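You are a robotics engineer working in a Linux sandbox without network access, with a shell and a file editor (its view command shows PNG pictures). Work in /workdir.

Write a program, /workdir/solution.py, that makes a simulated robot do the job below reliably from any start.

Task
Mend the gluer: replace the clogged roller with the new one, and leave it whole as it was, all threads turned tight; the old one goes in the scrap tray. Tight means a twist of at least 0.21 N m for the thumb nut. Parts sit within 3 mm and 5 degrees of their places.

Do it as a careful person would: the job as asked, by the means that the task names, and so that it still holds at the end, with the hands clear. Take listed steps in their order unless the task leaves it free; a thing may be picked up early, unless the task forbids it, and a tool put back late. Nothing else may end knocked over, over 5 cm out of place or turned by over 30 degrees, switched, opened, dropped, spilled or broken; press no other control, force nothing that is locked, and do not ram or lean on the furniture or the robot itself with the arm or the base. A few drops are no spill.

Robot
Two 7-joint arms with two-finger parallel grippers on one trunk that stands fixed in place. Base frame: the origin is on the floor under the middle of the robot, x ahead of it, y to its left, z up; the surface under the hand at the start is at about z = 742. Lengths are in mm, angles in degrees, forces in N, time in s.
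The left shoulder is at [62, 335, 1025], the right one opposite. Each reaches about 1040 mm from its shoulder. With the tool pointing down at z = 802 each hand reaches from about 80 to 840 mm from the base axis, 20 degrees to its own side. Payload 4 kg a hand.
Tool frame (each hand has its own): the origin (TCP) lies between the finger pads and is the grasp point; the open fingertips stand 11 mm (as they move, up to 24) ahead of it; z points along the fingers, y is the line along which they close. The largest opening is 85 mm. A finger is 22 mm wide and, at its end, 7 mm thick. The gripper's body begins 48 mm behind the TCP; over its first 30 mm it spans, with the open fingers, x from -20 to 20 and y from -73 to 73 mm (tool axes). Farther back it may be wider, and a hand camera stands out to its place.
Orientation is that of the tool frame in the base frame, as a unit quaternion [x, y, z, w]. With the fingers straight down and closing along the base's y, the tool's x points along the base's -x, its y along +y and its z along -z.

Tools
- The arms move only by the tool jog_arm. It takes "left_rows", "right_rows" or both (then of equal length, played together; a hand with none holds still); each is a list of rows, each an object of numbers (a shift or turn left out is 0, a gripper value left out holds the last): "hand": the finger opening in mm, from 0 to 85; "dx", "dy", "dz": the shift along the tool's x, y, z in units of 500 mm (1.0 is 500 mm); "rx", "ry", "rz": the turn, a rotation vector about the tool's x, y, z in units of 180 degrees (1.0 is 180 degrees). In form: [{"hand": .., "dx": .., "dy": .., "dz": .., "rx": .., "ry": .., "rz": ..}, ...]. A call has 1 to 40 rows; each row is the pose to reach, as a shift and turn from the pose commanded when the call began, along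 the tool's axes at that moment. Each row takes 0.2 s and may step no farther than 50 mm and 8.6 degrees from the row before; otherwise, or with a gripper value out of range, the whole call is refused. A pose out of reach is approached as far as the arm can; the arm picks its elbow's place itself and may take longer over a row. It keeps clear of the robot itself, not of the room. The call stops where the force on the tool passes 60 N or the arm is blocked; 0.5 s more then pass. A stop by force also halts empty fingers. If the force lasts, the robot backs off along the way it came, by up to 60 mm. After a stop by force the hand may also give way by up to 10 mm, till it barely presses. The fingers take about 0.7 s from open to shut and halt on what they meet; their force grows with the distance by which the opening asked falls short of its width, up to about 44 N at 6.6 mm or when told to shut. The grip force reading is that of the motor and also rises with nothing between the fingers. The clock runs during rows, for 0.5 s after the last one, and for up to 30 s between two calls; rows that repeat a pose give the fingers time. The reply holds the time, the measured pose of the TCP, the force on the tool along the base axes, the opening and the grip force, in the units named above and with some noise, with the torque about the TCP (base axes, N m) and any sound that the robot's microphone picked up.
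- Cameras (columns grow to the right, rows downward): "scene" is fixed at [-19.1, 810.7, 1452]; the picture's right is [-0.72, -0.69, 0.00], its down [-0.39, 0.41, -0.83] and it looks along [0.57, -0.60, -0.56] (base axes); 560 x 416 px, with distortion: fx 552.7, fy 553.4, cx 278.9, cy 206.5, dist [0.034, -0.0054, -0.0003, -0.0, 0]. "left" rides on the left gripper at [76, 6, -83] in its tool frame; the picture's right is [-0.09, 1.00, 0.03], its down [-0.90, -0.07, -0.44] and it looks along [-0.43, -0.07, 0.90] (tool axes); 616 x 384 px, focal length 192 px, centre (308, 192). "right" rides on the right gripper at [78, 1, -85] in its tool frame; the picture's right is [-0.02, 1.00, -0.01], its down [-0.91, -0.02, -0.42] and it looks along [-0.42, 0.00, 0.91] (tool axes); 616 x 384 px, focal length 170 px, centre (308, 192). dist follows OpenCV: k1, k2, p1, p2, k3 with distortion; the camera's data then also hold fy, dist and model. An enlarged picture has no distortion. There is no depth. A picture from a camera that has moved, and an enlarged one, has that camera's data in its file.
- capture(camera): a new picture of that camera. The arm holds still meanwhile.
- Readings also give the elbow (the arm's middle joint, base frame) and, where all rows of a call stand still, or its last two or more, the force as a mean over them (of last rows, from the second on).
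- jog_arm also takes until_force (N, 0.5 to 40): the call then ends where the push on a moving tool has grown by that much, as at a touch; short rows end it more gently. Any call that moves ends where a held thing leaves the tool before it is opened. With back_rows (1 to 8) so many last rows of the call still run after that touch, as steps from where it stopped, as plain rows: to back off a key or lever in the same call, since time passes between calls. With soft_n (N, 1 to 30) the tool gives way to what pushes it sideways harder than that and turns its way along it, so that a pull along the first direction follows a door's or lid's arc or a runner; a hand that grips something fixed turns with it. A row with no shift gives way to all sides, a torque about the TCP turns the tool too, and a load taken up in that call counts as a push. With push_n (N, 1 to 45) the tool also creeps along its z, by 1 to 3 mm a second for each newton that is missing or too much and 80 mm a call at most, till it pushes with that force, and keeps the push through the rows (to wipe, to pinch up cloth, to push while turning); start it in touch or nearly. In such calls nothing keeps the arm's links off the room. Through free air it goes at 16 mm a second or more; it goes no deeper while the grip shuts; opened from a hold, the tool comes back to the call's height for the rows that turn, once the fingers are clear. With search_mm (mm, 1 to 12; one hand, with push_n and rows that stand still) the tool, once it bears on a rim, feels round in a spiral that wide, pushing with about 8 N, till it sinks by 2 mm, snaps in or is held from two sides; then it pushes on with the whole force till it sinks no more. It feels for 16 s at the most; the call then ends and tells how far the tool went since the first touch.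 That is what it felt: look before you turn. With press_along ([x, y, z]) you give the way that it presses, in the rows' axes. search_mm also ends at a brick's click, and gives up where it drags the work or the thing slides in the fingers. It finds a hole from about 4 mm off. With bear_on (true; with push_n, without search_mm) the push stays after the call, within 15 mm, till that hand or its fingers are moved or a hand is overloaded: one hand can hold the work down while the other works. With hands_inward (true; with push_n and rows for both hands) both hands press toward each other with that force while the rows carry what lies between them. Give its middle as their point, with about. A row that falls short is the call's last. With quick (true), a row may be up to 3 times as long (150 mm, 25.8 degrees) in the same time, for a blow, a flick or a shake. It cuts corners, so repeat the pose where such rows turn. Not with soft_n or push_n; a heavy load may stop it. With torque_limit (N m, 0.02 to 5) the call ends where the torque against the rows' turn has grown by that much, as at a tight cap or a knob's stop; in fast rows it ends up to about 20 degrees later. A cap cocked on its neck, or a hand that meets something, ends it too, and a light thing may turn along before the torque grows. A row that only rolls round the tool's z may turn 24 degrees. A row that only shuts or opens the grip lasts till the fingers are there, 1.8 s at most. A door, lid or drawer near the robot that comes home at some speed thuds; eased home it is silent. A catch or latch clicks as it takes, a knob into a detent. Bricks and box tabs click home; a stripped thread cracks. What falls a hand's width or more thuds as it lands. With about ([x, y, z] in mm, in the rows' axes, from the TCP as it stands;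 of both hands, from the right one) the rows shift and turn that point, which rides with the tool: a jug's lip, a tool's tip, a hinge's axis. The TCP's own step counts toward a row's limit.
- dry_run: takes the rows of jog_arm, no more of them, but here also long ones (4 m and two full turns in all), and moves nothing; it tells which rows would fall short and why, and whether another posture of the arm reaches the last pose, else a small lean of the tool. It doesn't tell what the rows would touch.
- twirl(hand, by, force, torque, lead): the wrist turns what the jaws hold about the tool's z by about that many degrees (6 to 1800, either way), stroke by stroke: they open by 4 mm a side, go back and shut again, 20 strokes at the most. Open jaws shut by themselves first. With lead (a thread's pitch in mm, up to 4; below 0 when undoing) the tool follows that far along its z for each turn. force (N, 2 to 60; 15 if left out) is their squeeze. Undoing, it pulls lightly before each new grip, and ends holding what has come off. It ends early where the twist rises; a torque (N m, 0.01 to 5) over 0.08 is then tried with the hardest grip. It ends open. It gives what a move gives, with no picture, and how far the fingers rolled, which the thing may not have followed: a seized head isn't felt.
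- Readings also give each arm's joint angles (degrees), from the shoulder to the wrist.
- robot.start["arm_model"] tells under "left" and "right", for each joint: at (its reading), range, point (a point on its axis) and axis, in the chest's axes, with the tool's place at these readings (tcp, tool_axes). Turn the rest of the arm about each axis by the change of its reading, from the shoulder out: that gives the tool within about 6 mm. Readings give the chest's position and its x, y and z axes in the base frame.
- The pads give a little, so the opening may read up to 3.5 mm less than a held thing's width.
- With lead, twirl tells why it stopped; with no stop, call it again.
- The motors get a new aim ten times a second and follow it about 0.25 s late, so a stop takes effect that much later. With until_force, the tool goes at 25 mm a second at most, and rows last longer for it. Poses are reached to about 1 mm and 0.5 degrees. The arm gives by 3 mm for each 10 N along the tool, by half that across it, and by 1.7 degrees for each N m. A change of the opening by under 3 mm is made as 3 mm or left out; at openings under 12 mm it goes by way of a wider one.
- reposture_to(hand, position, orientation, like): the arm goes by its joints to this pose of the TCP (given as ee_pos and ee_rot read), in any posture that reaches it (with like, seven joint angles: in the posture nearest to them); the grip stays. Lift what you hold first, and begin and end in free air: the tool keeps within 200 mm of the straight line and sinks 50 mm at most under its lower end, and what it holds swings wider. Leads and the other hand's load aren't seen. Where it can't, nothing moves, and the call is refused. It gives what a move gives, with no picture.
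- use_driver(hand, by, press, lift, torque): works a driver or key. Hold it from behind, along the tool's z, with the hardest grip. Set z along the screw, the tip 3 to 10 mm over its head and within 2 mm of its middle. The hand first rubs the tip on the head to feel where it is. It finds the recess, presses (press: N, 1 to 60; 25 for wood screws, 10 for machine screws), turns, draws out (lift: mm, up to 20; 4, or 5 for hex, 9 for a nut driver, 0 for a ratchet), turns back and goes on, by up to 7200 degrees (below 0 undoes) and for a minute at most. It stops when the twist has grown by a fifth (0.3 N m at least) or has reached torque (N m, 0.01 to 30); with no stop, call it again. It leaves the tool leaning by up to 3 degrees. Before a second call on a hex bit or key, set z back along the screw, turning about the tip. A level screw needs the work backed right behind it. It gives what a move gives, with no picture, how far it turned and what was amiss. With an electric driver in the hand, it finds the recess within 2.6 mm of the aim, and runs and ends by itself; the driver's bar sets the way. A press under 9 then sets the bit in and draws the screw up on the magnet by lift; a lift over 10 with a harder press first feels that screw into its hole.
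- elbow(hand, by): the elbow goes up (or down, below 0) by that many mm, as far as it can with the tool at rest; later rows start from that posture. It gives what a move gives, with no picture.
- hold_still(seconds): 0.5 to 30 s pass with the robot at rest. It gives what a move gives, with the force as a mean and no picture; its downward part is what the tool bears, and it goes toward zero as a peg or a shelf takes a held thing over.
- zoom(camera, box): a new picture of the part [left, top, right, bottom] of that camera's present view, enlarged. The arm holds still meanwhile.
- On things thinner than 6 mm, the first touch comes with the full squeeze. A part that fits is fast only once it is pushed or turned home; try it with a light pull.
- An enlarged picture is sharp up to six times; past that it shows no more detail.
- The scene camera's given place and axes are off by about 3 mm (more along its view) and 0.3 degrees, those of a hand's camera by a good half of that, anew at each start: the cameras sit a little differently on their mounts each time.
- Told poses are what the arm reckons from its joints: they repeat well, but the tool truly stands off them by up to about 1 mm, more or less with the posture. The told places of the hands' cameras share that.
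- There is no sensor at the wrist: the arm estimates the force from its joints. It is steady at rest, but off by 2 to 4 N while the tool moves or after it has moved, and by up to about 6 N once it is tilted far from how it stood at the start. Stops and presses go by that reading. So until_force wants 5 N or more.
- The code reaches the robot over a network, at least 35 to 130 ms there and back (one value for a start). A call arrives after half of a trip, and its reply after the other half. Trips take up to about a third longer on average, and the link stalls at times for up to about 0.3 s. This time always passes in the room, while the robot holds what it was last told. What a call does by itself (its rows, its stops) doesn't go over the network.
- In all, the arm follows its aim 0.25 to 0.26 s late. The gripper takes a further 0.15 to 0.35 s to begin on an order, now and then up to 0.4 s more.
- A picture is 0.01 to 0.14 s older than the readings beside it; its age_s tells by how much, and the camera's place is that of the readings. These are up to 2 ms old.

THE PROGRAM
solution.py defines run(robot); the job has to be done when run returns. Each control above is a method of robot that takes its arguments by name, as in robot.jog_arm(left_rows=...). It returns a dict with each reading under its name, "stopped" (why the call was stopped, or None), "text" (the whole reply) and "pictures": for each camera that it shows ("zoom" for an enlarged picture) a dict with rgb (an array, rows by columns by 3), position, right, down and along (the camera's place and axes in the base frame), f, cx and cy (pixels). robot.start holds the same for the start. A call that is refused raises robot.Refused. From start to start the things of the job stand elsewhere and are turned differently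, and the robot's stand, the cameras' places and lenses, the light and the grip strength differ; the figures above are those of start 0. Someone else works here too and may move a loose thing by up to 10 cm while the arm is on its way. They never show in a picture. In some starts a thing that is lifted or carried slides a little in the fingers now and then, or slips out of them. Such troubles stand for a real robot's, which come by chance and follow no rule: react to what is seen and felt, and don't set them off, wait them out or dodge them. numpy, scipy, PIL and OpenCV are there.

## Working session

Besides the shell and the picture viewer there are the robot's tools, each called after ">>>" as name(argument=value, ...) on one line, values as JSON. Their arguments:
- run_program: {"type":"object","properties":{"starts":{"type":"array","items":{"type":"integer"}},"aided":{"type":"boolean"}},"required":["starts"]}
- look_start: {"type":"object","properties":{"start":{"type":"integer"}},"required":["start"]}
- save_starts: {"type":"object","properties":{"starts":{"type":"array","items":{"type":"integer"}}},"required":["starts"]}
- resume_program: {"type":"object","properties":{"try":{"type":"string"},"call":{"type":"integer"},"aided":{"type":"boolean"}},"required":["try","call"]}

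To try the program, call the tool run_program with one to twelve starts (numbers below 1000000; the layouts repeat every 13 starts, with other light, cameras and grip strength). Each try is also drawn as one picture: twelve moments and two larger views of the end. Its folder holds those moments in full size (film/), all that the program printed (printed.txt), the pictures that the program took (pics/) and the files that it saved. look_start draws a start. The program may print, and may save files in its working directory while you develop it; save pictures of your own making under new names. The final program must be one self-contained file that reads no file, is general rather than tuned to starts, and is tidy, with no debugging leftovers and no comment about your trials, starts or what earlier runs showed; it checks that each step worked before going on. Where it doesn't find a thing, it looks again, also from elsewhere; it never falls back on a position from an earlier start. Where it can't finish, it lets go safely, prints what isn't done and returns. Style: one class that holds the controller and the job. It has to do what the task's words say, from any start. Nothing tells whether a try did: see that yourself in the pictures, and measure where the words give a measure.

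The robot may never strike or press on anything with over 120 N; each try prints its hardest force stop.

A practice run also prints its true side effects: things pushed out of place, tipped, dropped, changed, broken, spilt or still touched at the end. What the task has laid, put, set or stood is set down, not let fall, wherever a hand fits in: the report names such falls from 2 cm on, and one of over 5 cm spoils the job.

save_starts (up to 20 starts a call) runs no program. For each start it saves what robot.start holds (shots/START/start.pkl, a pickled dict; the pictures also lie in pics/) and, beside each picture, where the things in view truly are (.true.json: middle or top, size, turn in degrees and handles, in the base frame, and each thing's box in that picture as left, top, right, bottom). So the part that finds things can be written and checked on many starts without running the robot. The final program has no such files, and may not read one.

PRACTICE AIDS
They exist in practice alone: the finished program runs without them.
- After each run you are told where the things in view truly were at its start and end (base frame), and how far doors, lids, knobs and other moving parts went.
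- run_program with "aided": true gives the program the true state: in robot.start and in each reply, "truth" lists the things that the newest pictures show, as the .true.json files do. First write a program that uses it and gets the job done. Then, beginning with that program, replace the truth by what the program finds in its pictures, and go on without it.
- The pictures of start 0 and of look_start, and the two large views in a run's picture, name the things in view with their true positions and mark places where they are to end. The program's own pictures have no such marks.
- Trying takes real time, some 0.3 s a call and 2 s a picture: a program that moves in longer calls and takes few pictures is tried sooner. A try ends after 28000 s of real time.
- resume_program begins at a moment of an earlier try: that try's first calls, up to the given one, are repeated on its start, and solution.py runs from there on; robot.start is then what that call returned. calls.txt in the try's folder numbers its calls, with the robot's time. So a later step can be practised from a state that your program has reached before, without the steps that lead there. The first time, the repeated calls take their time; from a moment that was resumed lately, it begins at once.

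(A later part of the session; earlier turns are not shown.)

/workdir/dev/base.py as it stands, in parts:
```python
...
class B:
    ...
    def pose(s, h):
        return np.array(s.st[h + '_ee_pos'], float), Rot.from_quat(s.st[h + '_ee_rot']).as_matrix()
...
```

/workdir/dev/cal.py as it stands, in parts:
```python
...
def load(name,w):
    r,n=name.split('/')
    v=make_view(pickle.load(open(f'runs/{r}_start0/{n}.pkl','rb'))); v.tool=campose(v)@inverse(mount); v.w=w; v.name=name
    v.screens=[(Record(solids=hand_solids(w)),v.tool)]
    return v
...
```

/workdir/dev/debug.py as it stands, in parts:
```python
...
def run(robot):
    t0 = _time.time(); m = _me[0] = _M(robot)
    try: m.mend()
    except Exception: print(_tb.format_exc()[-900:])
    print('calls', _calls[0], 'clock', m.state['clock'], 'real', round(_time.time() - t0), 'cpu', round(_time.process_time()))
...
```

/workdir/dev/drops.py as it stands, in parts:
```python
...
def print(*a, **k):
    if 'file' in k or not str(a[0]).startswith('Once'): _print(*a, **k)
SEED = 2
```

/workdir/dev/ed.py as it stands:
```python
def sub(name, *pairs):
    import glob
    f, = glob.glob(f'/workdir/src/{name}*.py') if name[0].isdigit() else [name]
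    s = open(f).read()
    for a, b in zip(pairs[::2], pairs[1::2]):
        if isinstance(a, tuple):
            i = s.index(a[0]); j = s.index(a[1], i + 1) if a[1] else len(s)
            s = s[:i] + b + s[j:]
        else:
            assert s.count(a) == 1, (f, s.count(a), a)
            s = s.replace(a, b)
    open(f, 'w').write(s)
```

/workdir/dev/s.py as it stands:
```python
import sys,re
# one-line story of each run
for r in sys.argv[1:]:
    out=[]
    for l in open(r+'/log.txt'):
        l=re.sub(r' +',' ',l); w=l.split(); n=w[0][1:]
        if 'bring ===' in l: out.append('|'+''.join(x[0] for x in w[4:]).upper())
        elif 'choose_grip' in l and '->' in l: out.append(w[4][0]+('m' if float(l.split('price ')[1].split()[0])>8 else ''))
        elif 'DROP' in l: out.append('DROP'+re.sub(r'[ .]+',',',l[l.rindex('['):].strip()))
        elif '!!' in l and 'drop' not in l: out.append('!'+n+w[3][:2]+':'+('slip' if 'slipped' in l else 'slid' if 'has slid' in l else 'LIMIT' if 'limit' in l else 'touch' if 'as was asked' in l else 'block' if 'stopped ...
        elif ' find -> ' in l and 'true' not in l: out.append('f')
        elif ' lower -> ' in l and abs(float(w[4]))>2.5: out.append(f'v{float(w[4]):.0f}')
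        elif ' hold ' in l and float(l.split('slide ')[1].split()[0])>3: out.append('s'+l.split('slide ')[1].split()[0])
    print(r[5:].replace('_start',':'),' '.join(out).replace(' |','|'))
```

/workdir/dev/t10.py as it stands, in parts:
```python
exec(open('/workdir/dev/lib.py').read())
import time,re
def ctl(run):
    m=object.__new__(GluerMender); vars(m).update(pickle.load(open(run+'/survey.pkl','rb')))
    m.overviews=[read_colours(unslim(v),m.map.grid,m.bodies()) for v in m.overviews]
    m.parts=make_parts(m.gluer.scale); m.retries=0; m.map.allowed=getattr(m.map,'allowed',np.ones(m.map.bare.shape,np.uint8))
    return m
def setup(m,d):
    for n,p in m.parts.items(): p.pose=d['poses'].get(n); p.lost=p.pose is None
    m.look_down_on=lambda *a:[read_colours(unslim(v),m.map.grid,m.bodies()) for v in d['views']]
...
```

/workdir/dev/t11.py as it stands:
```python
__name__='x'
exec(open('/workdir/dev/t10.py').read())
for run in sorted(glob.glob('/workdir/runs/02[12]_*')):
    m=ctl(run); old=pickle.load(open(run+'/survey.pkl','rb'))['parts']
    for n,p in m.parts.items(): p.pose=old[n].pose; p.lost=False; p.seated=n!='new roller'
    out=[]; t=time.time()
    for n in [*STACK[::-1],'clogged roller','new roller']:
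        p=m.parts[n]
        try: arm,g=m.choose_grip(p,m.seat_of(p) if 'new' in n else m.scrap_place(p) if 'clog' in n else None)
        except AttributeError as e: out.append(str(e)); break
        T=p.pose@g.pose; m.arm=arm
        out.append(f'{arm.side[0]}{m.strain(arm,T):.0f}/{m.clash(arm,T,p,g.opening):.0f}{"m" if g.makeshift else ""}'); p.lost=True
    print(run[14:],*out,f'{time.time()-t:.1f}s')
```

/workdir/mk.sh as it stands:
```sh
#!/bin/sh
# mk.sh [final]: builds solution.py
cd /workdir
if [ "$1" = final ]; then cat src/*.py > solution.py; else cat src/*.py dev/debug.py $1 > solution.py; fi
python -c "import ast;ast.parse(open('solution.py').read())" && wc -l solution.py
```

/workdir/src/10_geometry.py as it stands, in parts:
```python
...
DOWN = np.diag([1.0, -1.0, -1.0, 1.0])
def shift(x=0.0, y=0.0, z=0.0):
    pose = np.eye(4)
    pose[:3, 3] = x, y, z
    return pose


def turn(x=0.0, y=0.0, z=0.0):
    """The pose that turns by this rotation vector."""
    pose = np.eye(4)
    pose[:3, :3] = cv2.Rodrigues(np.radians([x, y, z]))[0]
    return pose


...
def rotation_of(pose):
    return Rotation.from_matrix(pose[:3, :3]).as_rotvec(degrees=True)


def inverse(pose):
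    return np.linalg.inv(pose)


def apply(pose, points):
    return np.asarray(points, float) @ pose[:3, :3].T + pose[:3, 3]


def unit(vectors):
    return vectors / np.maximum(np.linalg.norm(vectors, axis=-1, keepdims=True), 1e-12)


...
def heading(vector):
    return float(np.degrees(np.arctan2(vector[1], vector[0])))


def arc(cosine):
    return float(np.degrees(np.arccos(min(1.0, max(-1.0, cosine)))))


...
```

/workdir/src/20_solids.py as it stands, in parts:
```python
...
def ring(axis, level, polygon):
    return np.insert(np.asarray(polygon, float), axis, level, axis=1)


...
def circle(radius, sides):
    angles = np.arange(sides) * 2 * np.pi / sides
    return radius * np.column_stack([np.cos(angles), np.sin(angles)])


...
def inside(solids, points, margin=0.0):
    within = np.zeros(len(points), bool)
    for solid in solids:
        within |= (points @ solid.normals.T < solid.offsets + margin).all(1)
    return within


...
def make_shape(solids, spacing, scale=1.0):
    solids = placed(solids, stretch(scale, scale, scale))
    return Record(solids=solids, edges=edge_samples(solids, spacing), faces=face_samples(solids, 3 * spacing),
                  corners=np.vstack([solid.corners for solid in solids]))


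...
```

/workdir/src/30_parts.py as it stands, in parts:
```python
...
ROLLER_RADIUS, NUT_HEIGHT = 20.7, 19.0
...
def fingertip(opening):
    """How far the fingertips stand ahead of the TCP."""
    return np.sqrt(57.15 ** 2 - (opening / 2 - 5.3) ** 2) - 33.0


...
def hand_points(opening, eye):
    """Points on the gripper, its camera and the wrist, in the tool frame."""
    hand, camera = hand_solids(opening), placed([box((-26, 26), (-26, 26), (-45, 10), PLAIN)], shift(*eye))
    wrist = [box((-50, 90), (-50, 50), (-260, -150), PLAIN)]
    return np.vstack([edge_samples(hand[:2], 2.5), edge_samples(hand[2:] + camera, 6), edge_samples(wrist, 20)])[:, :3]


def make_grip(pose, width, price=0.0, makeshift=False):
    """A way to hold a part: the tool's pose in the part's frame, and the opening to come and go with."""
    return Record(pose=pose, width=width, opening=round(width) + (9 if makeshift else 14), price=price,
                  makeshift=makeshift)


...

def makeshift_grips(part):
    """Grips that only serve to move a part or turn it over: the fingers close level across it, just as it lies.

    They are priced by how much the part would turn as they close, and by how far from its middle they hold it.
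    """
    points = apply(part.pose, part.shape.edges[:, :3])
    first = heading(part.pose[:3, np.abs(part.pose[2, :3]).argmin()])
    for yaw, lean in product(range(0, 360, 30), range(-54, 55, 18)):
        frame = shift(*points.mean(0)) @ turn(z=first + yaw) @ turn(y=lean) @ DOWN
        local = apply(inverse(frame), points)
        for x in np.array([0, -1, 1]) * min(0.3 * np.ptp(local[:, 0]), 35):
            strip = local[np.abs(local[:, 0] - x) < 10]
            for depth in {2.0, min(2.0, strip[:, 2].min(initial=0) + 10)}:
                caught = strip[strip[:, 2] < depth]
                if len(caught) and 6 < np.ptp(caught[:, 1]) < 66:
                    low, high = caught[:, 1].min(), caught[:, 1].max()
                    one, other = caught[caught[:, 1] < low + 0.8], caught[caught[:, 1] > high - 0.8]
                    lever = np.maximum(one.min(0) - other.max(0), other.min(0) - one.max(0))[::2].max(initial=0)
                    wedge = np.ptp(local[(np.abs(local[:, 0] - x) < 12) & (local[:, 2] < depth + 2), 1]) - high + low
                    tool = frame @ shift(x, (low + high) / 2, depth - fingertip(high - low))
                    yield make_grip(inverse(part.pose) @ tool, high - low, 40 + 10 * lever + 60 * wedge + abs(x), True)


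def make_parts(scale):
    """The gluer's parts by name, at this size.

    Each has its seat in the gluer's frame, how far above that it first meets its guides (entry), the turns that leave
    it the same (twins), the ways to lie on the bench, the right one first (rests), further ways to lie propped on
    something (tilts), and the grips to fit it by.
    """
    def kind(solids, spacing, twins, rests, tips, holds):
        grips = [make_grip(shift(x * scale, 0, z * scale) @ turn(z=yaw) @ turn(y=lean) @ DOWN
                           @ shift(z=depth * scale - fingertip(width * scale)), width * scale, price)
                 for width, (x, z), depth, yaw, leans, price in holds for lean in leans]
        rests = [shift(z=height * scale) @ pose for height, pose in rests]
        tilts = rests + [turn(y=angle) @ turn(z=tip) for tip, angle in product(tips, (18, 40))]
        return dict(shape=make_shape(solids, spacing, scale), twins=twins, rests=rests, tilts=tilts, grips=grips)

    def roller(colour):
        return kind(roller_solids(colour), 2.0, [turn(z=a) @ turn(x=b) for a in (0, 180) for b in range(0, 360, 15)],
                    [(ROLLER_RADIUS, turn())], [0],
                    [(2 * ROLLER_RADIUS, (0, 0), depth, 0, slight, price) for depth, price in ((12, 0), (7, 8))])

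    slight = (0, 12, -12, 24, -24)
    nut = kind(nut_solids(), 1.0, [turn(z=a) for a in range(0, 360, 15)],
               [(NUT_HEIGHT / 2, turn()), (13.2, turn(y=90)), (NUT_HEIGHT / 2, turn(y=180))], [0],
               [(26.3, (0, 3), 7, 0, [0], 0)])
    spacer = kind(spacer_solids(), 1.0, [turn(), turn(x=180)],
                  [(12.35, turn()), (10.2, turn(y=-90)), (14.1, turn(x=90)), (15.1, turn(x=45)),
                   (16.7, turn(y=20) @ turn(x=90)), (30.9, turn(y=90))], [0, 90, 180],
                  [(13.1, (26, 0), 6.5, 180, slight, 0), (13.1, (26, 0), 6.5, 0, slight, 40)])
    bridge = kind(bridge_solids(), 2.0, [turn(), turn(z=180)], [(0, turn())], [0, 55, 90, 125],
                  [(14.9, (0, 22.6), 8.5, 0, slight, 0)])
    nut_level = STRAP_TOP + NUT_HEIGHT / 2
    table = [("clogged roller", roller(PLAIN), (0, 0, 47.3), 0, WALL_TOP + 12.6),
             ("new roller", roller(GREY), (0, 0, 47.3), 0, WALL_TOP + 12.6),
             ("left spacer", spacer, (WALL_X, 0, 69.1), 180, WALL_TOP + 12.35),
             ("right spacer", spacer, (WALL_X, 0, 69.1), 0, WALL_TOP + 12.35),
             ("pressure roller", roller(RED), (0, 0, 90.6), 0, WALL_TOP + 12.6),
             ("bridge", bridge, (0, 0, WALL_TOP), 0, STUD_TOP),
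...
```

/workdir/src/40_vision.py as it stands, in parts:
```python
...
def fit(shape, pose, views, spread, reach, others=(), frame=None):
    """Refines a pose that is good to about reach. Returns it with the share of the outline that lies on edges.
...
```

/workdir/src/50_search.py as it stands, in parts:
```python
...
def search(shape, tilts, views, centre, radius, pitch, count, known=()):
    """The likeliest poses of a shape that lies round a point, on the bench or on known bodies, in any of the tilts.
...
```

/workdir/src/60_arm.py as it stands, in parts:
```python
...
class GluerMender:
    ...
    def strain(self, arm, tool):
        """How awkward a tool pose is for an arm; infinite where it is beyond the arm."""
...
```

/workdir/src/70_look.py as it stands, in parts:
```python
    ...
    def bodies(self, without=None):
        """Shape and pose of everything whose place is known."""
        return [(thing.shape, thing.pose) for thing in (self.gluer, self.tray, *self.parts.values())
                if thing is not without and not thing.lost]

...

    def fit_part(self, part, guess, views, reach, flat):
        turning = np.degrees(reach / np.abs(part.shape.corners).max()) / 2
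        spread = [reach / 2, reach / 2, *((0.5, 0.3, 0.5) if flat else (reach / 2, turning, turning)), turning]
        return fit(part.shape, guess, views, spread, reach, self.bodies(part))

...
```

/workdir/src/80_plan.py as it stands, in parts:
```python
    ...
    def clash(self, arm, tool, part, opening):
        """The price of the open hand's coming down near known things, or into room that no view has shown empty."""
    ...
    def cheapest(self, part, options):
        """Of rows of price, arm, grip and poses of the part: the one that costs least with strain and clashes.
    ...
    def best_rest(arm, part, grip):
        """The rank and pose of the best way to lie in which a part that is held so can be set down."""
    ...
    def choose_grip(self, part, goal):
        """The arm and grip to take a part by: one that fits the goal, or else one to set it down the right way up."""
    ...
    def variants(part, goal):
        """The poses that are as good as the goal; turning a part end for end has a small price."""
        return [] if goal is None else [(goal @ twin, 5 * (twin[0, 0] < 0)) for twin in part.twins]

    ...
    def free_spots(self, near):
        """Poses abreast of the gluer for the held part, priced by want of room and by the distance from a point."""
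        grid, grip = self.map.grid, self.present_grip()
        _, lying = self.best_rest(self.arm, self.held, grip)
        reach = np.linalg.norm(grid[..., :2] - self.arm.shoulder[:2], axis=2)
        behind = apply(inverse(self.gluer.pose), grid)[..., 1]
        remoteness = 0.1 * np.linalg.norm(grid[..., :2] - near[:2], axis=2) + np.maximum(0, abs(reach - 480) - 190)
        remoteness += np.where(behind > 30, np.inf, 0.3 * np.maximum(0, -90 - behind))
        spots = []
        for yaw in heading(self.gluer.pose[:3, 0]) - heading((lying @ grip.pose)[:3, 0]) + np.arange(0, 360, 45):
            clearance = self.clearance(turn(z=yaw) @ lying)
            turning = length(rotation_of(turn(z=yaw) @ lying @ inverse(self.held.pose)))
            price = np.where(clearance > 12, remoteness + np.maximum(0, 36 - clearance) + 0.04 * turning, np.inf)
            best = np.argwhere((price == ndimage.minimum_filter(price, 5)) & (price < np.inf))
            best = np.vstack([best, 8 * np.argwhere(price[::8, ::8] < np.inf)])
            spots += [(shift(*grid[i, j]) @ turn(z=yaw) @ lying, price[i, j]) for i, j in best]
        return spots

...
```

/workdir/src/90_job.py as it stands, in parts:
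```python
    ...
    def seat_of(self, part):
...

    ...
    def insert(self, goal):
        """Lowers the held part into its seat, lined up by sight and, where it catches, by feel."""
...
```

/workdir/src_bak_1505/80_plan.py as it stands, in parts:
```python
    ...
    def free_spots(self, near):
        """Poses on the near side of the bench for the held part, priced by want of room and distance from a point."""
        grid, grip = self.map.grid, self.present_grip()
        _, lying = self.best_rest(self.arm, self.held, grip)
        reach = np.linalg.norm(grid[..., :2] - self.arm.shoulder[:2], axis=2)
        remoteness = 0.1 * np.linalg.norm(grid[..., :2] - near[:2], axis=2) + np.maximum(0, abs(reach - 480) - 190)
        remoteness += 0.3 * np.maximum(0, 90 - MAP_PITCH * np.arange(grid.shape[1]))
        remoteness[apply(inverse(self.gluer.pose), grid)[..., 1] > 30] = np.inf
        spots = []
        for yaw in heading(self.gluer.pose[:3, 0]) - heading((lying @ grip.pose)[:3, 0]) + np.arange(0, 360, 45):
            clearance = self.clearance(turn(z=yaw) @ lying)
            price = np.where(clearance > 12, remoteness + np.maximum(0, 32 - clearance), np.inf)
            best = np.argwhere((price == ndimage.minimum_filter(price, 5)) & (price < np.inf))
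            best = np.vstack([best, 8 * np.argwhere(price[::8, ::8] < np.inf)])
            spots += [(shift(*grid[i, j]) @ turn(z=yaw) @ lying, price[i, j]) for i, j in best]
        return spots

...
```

```bash
cd /workdir && cat > /tmp/e.py <<'E'
import sys; sys.path.insert(0,'/workdir/dev')
from ed import sub
sub('30',('def makeshift_grips','def make_parts'),'''def makeshift_grips(part):
    """Grips that only serve to move a part or turn it over: the fingers close level across it, just as it lies.

    They are priced by how much the part would turn as they close, how little of it they hold, and how far off centre.
    """
    points, askew = apply(part.pose, part.shape.edges[:, :3]), unit(ring(1, 1, circle(0.2, 8)))
    first = heading(part.pose[:3, np.abs(part.pose[2, :3]).argmin() if abs(part.pose[2, 2]) > 0.5 else 2])
    for yaw, lean in product(range(0, 360, 15), range(-54, 55, 18)):
        frame = shift(*points.mean(0)) @ turn(z=first + yaw) @ turn(y=lean) @ DOWN
        local = apply(inverse(frame), points)
        for x in np.array([0, -1, 1]) * min(0.3 * np.ptp(local[:, 0]), 35):
            strip = local[np.abs(local[:, 0] - x) < 11]
            for depth in {7.0, 2.0, min(2.0, strip[:, 2].min(initial=0) + 10)}:
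                caught = strip[strip[:, 2] < depth]
                if len(caught) and 6 < np.ptp(caught[:, 1]) < 66:
                    low, high = caught[:, 1].min(), caught[:, 1].max()
                    slack = max(0, high - low - np.ptp(caught @ askew.T, axis=0).min())
                    inset = np.minimum(depth - caught[:, 2], 11 - np.abs(caught[:, 0] - x))
                    bite = min(9, *(inset[np.abs(caught[:, 1] - side) < 0.3].max() for side in (low, high)))
                    tool = frame @ shift(x, (low + high) / 2, depth - fingertip(high - low))
                    if slack < 3 and bite > 3.5:
                        price = 40 + 50 * slack + 20 * (9 - bite) + abs(x) - depth
                        yield make_grip(inverse(part.pose) @ tool, high - low, price, makeshift=True)


''',
'''    it the same (twins), the ways to lie on the bench, the right one first (rests), further ways to lie propped on
    something (tilts), and the grips to fit it by.
''','''    it the same (twins), its axis if it is round, the ways to lie on the bench, the right one first (rests), further
    ways to lie propped on something (tilts), and the grips to fit it by.
''',
'def kind(solids, spacing, twins, rests, tips, holds):','def kind(solids, spacing, flips, axis, rests, tips, holds):\n        twins = [flip @ turn(*np.multiply(axis, spin)) for flip in flips for spin in range(0, 360, 15)\n                 if any(axis) or not spin]',
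'return dict(shape=make_shape(solids, spacing, scale), twins=twins, rests=rests, tilts=tilts, grips=grips)','shape = make_shape(solids, spacing, scale)\n        return dict(shape=shape, twins=twins, axis=axis, rests=rests, tilts=tilts, grips=grips)',
'''2.0, [turn(z=a) @ turn(x=b) for a in (0, 180) for b in range(0, 360, 15)],
                    [(ROLLER_RADIUS, turn())], [0],''','''2.0, [turn(), turn(z=180)], (1, 0, 0), [(ROLLER_RADIUS, turn())], [0],''',
'[turn(z=a) for a in range(0, 360, 15)],','[turn()], (0, 0, 1),','[turn(), turn(x=180)],','[turn(), turn(x=180)], (0, 0, 0),','[turn(), turn(z=180)], [(0, turn())]','[turn(), turn(z=180)], (0, 0, 0), [(0, turn())]')
sub('70','        return fit(part.shape, guess, views, spread, reach, self.bodies(part))','''        pose, support = fit(part.shape, guess, views, spread, reach, self.bodies(part))
        return pose @ turn(*rotation_of(inverse(pose) @ guess) * part.axis), support''',
'    def fit_part(self, part, guess, views, reach, flat):\n','    def fit_part(self, part, guess, views, reach, flat):\n        """Refines a part\'s pose; a flat one keeps its height and tilt, and a round one its spin."""\n')
E
python /tmp/e.py; cat > dev/t12.py <<'E'
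__name__='x'
exec(open('/workdir/dev/t10.py').read())
for a in sys.argv[1:]:
    r,s,c=a.split(':'); run=f'/workdir/runs/{r}_start{s}'; m=ctl(run)
    l=[l for l in open(run+'/log.txt') if ' sight ' in l and int(l[1:].split()[0])>int(c)][0]
    d=pickle.load(open(f"{run}/f{int(re.search(r' f(\d+) ',l).group(1)):03d}.pkl",'rb')); d['views']=[]
    setup(m,d); p=m.parts[d['name']]; p.pose=d['result']; p.lost=False; t=time.time()
    try:
        arm,g=m.choose_grip(p,m.seat_of(p)); T=p.pose@g.pose
        r=f'{arm.side} lean {arc(-T[2,2]):.0f} w {g.width:.0f} price {g.price:.0f} clash {m.clash(arm,T,p,g.opening):.0f} rank {m.best_rest(arm,p,g)[0]}'
    except LookupError: r='none'
    print(a,p.name,apply(inverse(m.gluer.pose),p.pose[:3,3]).round(),p.pose[2,:3].round(1),r,f'{time.time()-t:.1f}s')
E
python dev/t12.py 022:13:380 022:16:965 022:16:1830 022:30:140 022:30:1000 022:38:490 022:13:745 022:13:1050 022:38:1000 023:47:682 023:40:207 023:45:414 023:45:440 023:47:510
```

```text
022:13:380 left nut [-34. -40.  28.] [-1. -0.  0.] right lean 54 w 26 price 92 clash 352 rank 1 1.0s
022:16:965 left nut [ 11. -33.  28.] [ 0.  -0.1  1. ] none 4.8s
022:16:1830 right nut [ 11. -40.  24.] [-0. -0.  1.] left lean 36 w 26 price 56 clash 329 rank 0 5.4s
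022:30:140 right nut [178. 104.  14.] [-1.  0.  0.] left lean 54 w 27 price 39 clash 10 rank 0 0.3s
022:30:1000 right spacer [152.  30.  13.] [ 0. -0.  1.] right lean 0 w 29 price 33 clash 3 rank 0 0.3s
022:38:490 left nut [ 46. -38.  28.] [-1.  0.  0.] left lean 54 w 26 price 45 clash 376 rank 0 1.1s
022:13:745 left nut [-35. -41.  28.] [-1.  0.  0.] left lean 0 w 19 price 38 clash 269 rank 1 1.0s
022:13:1050 left nut [-35. -41.  29.] [-1. -0.  0.] left lean 0 w 19 price 38 clash 260 rank 1 1.0s
022:38:1000 left nut [ 45. -38.  29.] [-1. -0. -0.] left lean 54 w 26 price 45 clash 364 rank 0 1.0s
023:47:682 right nut [130.  28.  11.] [ 0. -0.  1.] left lean 0 w 27 price 0 clash 330 rank 0 1.7s
023:40:207 left nut [-210.  -94.   15.] [-1. -0.  0.] left lean 36 w 27 price 58 clash 3 rank 0 0.4s
023:45:414 right spacer [ 162. -200.   17.] [-0.3  0.9 -0. ] left lean 0 w 26 price 33 clash 1 rank 2 0.2s
023:45:440 right spacer [227. -54.  13.] [-0. -0.  1.] right lean 0 w 43 price 33 clash 6 rank 0 0.3s
023:47:510 bridge [113. -28.  14.] [0.1 0.1 1. ] left lean 18 w 21 price 180 clash 2 rank 0 0.2s
```

```bash
cd /workdir && cat > /tmp/e.py <<'E'
import sys; sys.path.insert(0,'/workdir/dev')
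from ed import sub
sub('30','the fingers close level across it, just as it lies.','the fingers close across it, just as it lies.',
'for yaw, lean in product(range(0, 360, 15), range(-54, 55, 18)):','for yaw, lean, cant in product(range(0, 360, 15), range(-54, 55, 18), (0, -15, 15)):',
'turn(y=lean) @ DOWN\n        local','turn(y=lean) @ turn(x=cant) @ DOWN\n        local',
'if slack < 3 and bite > 3.5:','if bite > 3.5:','40 + 50 * slack + 20 * (9 - bite) + abs(x) - depth','40 + 50 * np.sqrt(slack) + 15 * (9 - bite) + abs(x) + abs(cant) - depth')
sub('80',('        least, best = np.inf, None','    @staticmethod\n    def best_rest'),'''        best = Record(price=np.inf, grip=None, poses=[None])
        for option in sorted(priced, key=lambda option: option.price):
            if option.price >= best.price:
                break
            option.price += sum(self.clash(option.arm, pose @ option.grip.pose, part, option.grip.opening)
                                for pose in option.poses)
            best = option if option.price < best.price else best
        return best

''',('    def choose_grip','    @staticmethod\n    def variants'),'''    def ways_to_take(self, part, grips, goal):
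        """Options for these grips: straight to the goal, or by way of the bench, the nearer to upright the better."""
        ends = self.variants(part, goal)
        for grip, arm in product(grips, self.arms):
            if self.strain(arm, part.pose @ grip.pose) < np.inf:
                price = grip.price + 15 * (arm is not self.arm) + 25 * (not arm.calibrated)
                yield price + DETOUR + 120 * self.best_rest(arm, part, grip)[0], arm, grip, [part.pose]
                for end, extra in ends:
                    if not grip.makeshift and end[2] @ grip.pose[:, 2] < -0.8:
                        yield price + extra, arm, grip, [part.pose, end]

    def choose_grip(self, part, goal):
        """The arm and grip to take a part by."""
        grips = [make_grip(twin @ grip.pose, grip.width, grip.price) for grip, twin in product(part.grips, part.twins)]
        choice = self.cheapest(part, self.ways_to_take(part, grips, goal))
        if choice.price > DETOUR and not part.seated:
            choice = self.cheapest(part, self.ways_to_take(part, [*grips, *makeshift_grips(part)], goal))
        if choice.grip is None:
            raise LookupError(f"the hands can't get at the {part.name}")
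        return choice.arm, choice.grip

''',('        choice = self.cheapest(self.held','    def clearance'),'''        return self.cheapest(self.held, [(price, self.arm, grip, [pose]) for pose, price in goals]).poses[0]

''','180 + 40 * np.sqrt(hits)','250 + 60 * np.sqrt(hits)','price > 400','price > 550')
sub('60','MAP_PITCH = 5.0','MAP_PITCH = 5.0\nDETOUR = 300')
E
python /tmp/e.py; python dev/t12.py 022:13:380 022:16:965 022:16:1830 022:38:490 022:13:745 022:13:1050 022:38:1000 023:47:682 023:40:207 023:45:414 023:45:440 023:47:510
```

```text
022:13:380 left nut [-34. -40.  28.] [-1. -0.  0.] right lean 54 w 26 price 79 clash 502 rank 1 2.2s
022:16:965 left nut [ 11. -33.  28.] [ 0.  -0.1  1. ] right lean 55 w 27 price 136 clash 502 rank 1 8.5s
022:16:1830 right nut [ 11. -40.  24.] [-0. -0.  1.] right lean 54 w 26 price 52 clash 396 rank 0 9.0s
022:38:490 left nut [ 46. -38.  28.] [-1.  0.  0.] left lean 18 w 26 price 83 clash 409 rank 1 2.5s
022:13:745 left nut [-35. -41.  28.] [-1.  0.  0.] left lean 0 w 19 price 38 clash 384 rank 1 2.2s
022:13:1050 left nut [-35. -41.  29.] [-1. -0.  0.] left lean 0 w 19 price 38 clash 370 rank 1 2.3s
022:38:1000 left nut [ 45. -38.  29.] [-1. -0. -0.] left lean 18 w 26 price 83 clash 384 rank 1 2.4s
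023:47:682 right nut [130.  28.  11.] [ 0. -0.  1.] left lean 18 w 27 price 38 clash 27 rank 0 3.7s
023:40:207 left nut [-210.  -94.   15.] [-1. -0.  0.] left lean 36 w 27 price 55 clash 3 rank 0 0.9s
023:45:414 right spacer [ 162. -200.   17.] [-0.3  0.9 -0. ] left lean 0 w 26 price 33 clash 1 rank 2 0.4s
023:45:440 right spacer [227. -54.  13.] [-0. -0.  1.] right lean 0 w 43 price 33 clash 6 rank 0 0.6s
023:47:510 bridge [113. -28.  14.] [0.1 0.1 1. ] left lean 18 w 21 price 168 clash 2 rank 0 0.5s
```

```bash
cd /workdir && cat > /tmp/e.py <<'E'
import sys
sys.argv=['x',sys.argv[1]]
exec(open('/workdir/dev/t12.py').read())
print(list(d['poses']))
R=[]
for g in makeshift_grips(p):
    T=p.pose@g.pose; hand=hand_points(g.opening,tuple(arm.lens.eye)); L=apply(inverse(m.gluer.pose)@T,hand)
    ins=inside(m.gluer.shape.solids,L)
    R.append((ins.sum(),g.price,min(m.strain(a,T) for a in m.arms),g.width,Rotation.from_matrix((inverse(m.gluer.pose)@T@DOWN)[:3,:3]).as_euler('ZYX',degrees=True).round(),hand[ins][:1].round(),L[ins][:1].round()))
R.sort(key=lambda r:r[:2])
print(len(R))
for r in R[:9]: print(*[np.round(x) for x in r])
E
python /tmp/e.py 022:13:1050; python /tmp/e.py 022:38:1000
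```

```text
022:13:1050 left nut [-35. -41.  29.] [-1. -0.  0.] left lean 0 w 19 price 38 clash 370 rank 1 2.4s
['gluer', 'tray', 'clogged roller', 'new roller', 'left spacer', 'right spacer', 'pressure roller', 'bridge', 'left nut']
1062
3 179.0 24.0 29.0 [97. 18. 15.] [[-20. -53. -36.]] [[-72. -43. 101.]]
3 179.0 39.0 29.0 [-83. -18. -15.] [[-20.  43. -13.]] [[-72. -12.  65.]]
4 38.0 2.0 19.0 [-158.    0.    0.] [[-12. -22.  24.]] [[-15. -56.  26.]]
4 38.0 1.0 19.0 [22. -0. -0.] [[12. 22. 24.]] [[-15. -56.  26.]]
4 41.0 20.0 19.0 [-158.  -18.    0.] [[-12. -17.  24.]] [[-26. -56.  20.]]
4 46.0 20.0 19.0 [-158.  -18.    0.] [[-12. -17.  24.]] [[-25. -55.  25.]]
4 78.0 2.0 19.0 [-158.    0.    0.] [[-12. -22.  24.]] [[-15. -56.  32.]]
4 78.0 1.0 19.0 [22. -0. -0.] [[12. 22. 24.]] [[-15. -56.  32.]]
4 85.0 18.0 30.0 [157. -18.   0.] [[ 12. -22.  23.]] [[-56. -55.  26.]]
022:38:1000 left nut [ 45. -38.  29.] [-1. -0. -0.] left lean 18 w 26 price 83 clash 384 rank 1 2.5s
['gluer', 'tray', 'clogged roller', 'new roller', 'left spacer', 'right spacer', 'pressure roller', 'bridge', 'left nut', 'right nut']
1114
4 172.0 26.0 27.0 [-28. -18.  15.] [[-12.  26.  24.]] [[ 26. -54.  17.]]
4 179.0 25.0 23.0 [-148.   18.   15.] [[-12. -19.  24.]] [[ 58. -54.  33.]]
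4 179.0 24.0 23.0 [ 32. -18. -15.] [[12. 19. 24.]] [[ 58. -54.  33.]]
5 83.0 21.0 26.0 [-28. -18.  -0.] [[-12.  25.  24.]] [[ 23. -55.  23.]]
5 158.0 19.0 23.0 [ 32. -18.  -0.] [[12. 21. 24.]] [[ 62. -54.  23.]]
5 158.0 20.0 23.0 [-148.   18.    0.] [[-12. -21.  24.]] [[ 62. -54.  23.]]
5 162.0 17.0 23.0 [-148.    0.   15.] [[-12. -19.  24.]] [[ 60. -54.  27.]]
5 167.0 19.0 29.0 [ 17. -18.  -0.] [[12. 22. 23.]] [[ 63. -54.  31.]]
6 102.0 19.0 29.0 [ 17. -18.  -0.] [[12. 22. 23.]] [[ 65. -54.  26.]]
```

```bash
cd /workdir && sed -i 's/- side) < 0.3\].max() for side/- side) < 0.3 + slack].max() for side/' src/30_parts.py && python dev/t12.py 022:38:490 022:13:745 022:13:1050 022:38:1000 023:47:682 023:40:207 023:45:414 023:47:510
```

```text
022:38:490 left nut [ 46. -38.  28.] [-1.  0.  0.] left lean 18 w 26 price 83 clash 409 rank 1 6.4s
022:13:745 left nut [-35. -41.  28.] [-1.  0.  0.] left lean 0 w 19 price 38 clash 384 rank 1 6.6s
022:13:1050 left nut [-35. -41.  29.] [-1. -0.  0.] left lean 0 w 19 price 38 clash 370 rank 1 6.5s
022:38:1000 left nut [ 45. -38.  29.] [-1. -0. -0.] left lean 18 w 26 price 83 clash 384 rank 1 5.8s
023:47:682 right nut [130.  28.  11.] [ 0. -0.  1.] left lean 18 w 27 price 38 clash 27 rank 0 4.3s
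023:40:207 left nut [-210.  -94.   15.] [-1. -0.  0.] left lean 36 w 27 price 55 clash 3 rank 0 1.6s
023:45:414 right spacer [ 162. -200.   17.] [-0.3  0.9 -0. ] left lean 54 w 47 price 166 clash 8 rank 0 1.2s
023:47:510 bridge [113. -28.  14.] [0.1 0.1 1. ] left lean 18 w 21 price 168 clash 2 rank 0 1.1s
```

```bash
cd /workdir && cat > /tmp/e.py <<'E'
import sys; sys.path.insert(0,'/workdir/dev')
from ed import sub
sub('30','np.array([0, -1, 1]) * min(0.3 * np.ptp(local[:, 0]), 35)','np.linspace(-1, 1, 5) * min(0.25 * np.ptp(local[:, 0]), 35)','50 * np.sqrt(slack)','80 * np.sqrt(slack)',
'''[(12.35, turn()), (10.2, turn(y=-90)), (14.1, turn(x=90)), (15.1, turn(x=45)),
                   (16.7, turn(y=20) @ turn(x=90)), (30.9, turn(y=90))]''','''[(12.35, turn()), (10.2, turn(y=-90)), (15.1, turn(x=45)), (14.1, turn(x=90)),
                   (16.7, turn(y=20) @ turn(x=90)), (30.9, turn(y=90))]''')
sub('80','120 * self.best_rest(arm, part, grip)[0]','120 * min(2, self.best_rest(arm, part, grip)[0])')
E
python /tmp/e.py; python dev/t12.py 022:38:490 022:13:745 022:13:1050 022:38:1000 023:47:682 023:40:207 023:45:414 023:47:510
```

```text
022:38:490 left nut [ 46. -38.  28.] [-1.  0.  0.] left lean 18 w 26 price 83 clash 409 rank 1 13.4s
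022:13:745 left nut [-35. -41.  28.] [-1.  0.  0.] left lean 0 w 28 price 227 clash 10 rank 1 7.4s
022:13:1050 left nut [-35. -41.  29.] [-1. -0.  0.] left lean 0 w 19 price 38 clash 370 rank 1 13.5s
022:38:1000 left nut [ 45. -38.  29.] [-1. -0. -0.] left lean 18 w 26 price 83 clash 384 rank 1 13.8s
023:47:682 right nut [130.  28.  11.] [ 0. -0.  1.] left lean 0 w 27 price 43 clash 23 rank 0 6.1s
023:40:207 left nut [-210.  -94.   15.] [-1. -0.  0.] left lean 36 w 27 price 42 clash 3 rank 0 2.9s
023:45:414 right spacer [ 162. -200.   17.] [-0.3  0.9 -0. ] right lean 36 w 47 price 153 clash 42 rank 0 2.0s
023:47:510 bridge [113. -28.  14.] [0.1 0.1 1. ] left lean 18 w 21 price 172 clash 3 rank 0 1.5s
```

```bash
cd /workdir && cat > dev/p.py <<'E'
import sys,re
for r in sys.argv[1:]:
    out=[];n=''
    for l in open(r+'/log.txt'):
        if 'bring ===' in l: n=''.join(x[0] for x in l.split()[4:]).upper()
        if n=='CR': break
        if ' lower -> ' in l and abs(float(l.split('->')[1].split()[0]))<4: v=l.split(' at [')[1].replace(']',' ').replace('[',' ').split(); out.append(f'{n}({float(v[0]):.0f},{float(v[1]):.0f})')
    print(r[-2:],*out)
E
python dev/p.py runs/023*; python dev/s.py runs/022_start35 | cut -c1-400
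```

```text
40 RN(185,-14) LN(-440,-54) B(230,-129) PR(-185,11) RS(65,-129) LS(-210,-119)
41 RN(200,-54) LN(-175,-49) B(345,-69) PR(-280,-124) RS(145,-124) LS(-120,-134)
42 RN(185,-32) LN(-170,-27) B(335,-112) PR(-0,-152) RS(150,-97) LS(-405,-87)
43 RN(185,-31) LN(-145,-111) B(345,-86) PR(-0,-151) RS(160,-101) LS(-355,29)
44 RN(195,-32) LN(-190,-107) B(325,-87) PR(140,-152) RS(-10,-137) LS(-80,-147)
45 RN(190,-46) LN(-165,-106) B(315,-96) PR(-0,-151) RS(140,-121) LS(-170,-1)
46 RN(200,-10) LN(-180,-90) B(355,-90) PR(0,-155) RS(190,-90) LS(-170,30)
47 RN(185,-26) LN(-40,-136) B(315,-111) PR(105,-151) RS(170,-91) LS(-250,-146)
48 RN(200,-57) LN(-40,-132) B(370,-72) PR(110,-152) RS(215,-107) LS(-400,-87)
49 RN(185,-74) LN(-75,-129) B(340,-79) PR(65,-149) RS(200,-24) LS(-205,-114)
50 RN(195,-27) LN(-180,-47) B(325,-82) PR(105,-152) RS(220,-82) LS(-230,-102)
51 RN(180,-31) LN(-165,-51) B(315,-106) PR(0,-151) RS(140,-111) LS(-355,-6)
022:35 f|RN l|LN l|B l DROP[,46,-10,156,] f l|PR l|RS l DROP[192,-25,93,] f lm f|LS l DROP[,-24,-115,168,]|CR l|LS f lm
```

```bash
cd /workdir && cat > /tmp/e.py <<'E'
import sys; sys.path.insert(0,'/workdir/dev')
from ed import sub
sub('80','''"""Poses abreast of the gluer for the held part, priced by want of room and by the distance from a point."""''','''"""Poses on the near side of the bench for the held part, priced by want of room and distance from a point.

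        Large parts go in front, small ones well back from the bench's edge.
        """''',
'        remoteness += np.where(behind > 30, np.inf, 0.3 * np.maximum(0, -90 - behind))','        row = -125 if self.held.shape.corners.max() > 50 else 0\n        remoteness += np.where(behind > 30, np.inf, 0.25 * np.abs(behind - row))')
E
python /tmp/e.py; grep -B4 -A5 "choose_grip" runs/022_start35/log.txt | tail -10 | sed 's/  */ /g' | cut -c1-170
```

```text
[603 1104] s60 sightings left spacer r180 10.7s [-242 263 2] 0.48/0.58 [-145 259 15] 0.47/0.57 [-147 258 20] 0.44/0.54 [-130 264 15] 0.37/0.49
[609 1118] s61 sightings left spacer r25 4.4s [-248 259 9] 0.58/0.67 [-223 261 8] 0.43/0.53 [-240 262 15]F 0.31/0.48 [-240 262 11] 0.35/0.47
[609 1118] find -> [826.1 633. 739.4][ 6.9 -14.1 18. ] flat False seated False
[609 1118] find -> true [array([224, -24, 16]), array([-446, -476, -724])]
[609 1118] choose_grip -> left [812.1 631.3 756.3][ 6.9 -18. 0. ] w 35 price 54 roll -16 strain 31 clash 21
[613 1130] f62 sight left spacer 0.18 d [ 0.3 0.1 -0.3 16.9 22.8 5.2]
[613 1130] find left spacer
[620 1137] s63 sightings left spacer r180 9.5s [-248 165 51] 0.49/0.61 [-143 262 2] 0.42/0.53 [-249 163 61]F 0.36/0.53 [-139 282 24] 0.44/0.50
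[626 1150] s64 sightings left spacer r25 4.4s [-247 164 61] 0.40/0.53 [-247 164 59]F 0.30/0.47 [-256 162 58] 0.35/0.46 [-254 182 55] 0.27/0.38
[632 1160] s65 sightings left spacer r25 4.6s [-147 258 19] 0.51/0.61 [-147 258 18] 0.51/0.60 [-145 260 11] 0.46/0.55 [-137 260 10] 0.42/0.54
```

```bash
cd /workdir && sed -i 's/^SEED = 2/SEED = 3/' dev/drops.py && sed -i "s/except Exception: print(_tb.format_exc()\[-900:\])/except Exception as e: print(e if 'gone' in str(e) else _tb.format_exc()[-900:])/" dev/debug.py && sed -i "s/not str(a\[0\]).startswith('Once')/not str(a[0]).startswith(('Once', 'Set back'))/" dev/drops.py && ./mk.sh dev/drops.py && python dev/t11.py | head -3
```

```text
1789 solution.py
021_start26 l0/0 l0/0 l2/0 l2/0 l8/10 l2/10 l4/0 l15/1 0.8s
021_start27 r7/0 l0/0 l2/0 l2/0 l7/10 l2/10 r4/0 r1/3 0.7s
021_start28 r0/0 r0/0 r2/0 r2/0 r2/10 r8/10 r2/0 l4/5 0.7s
```

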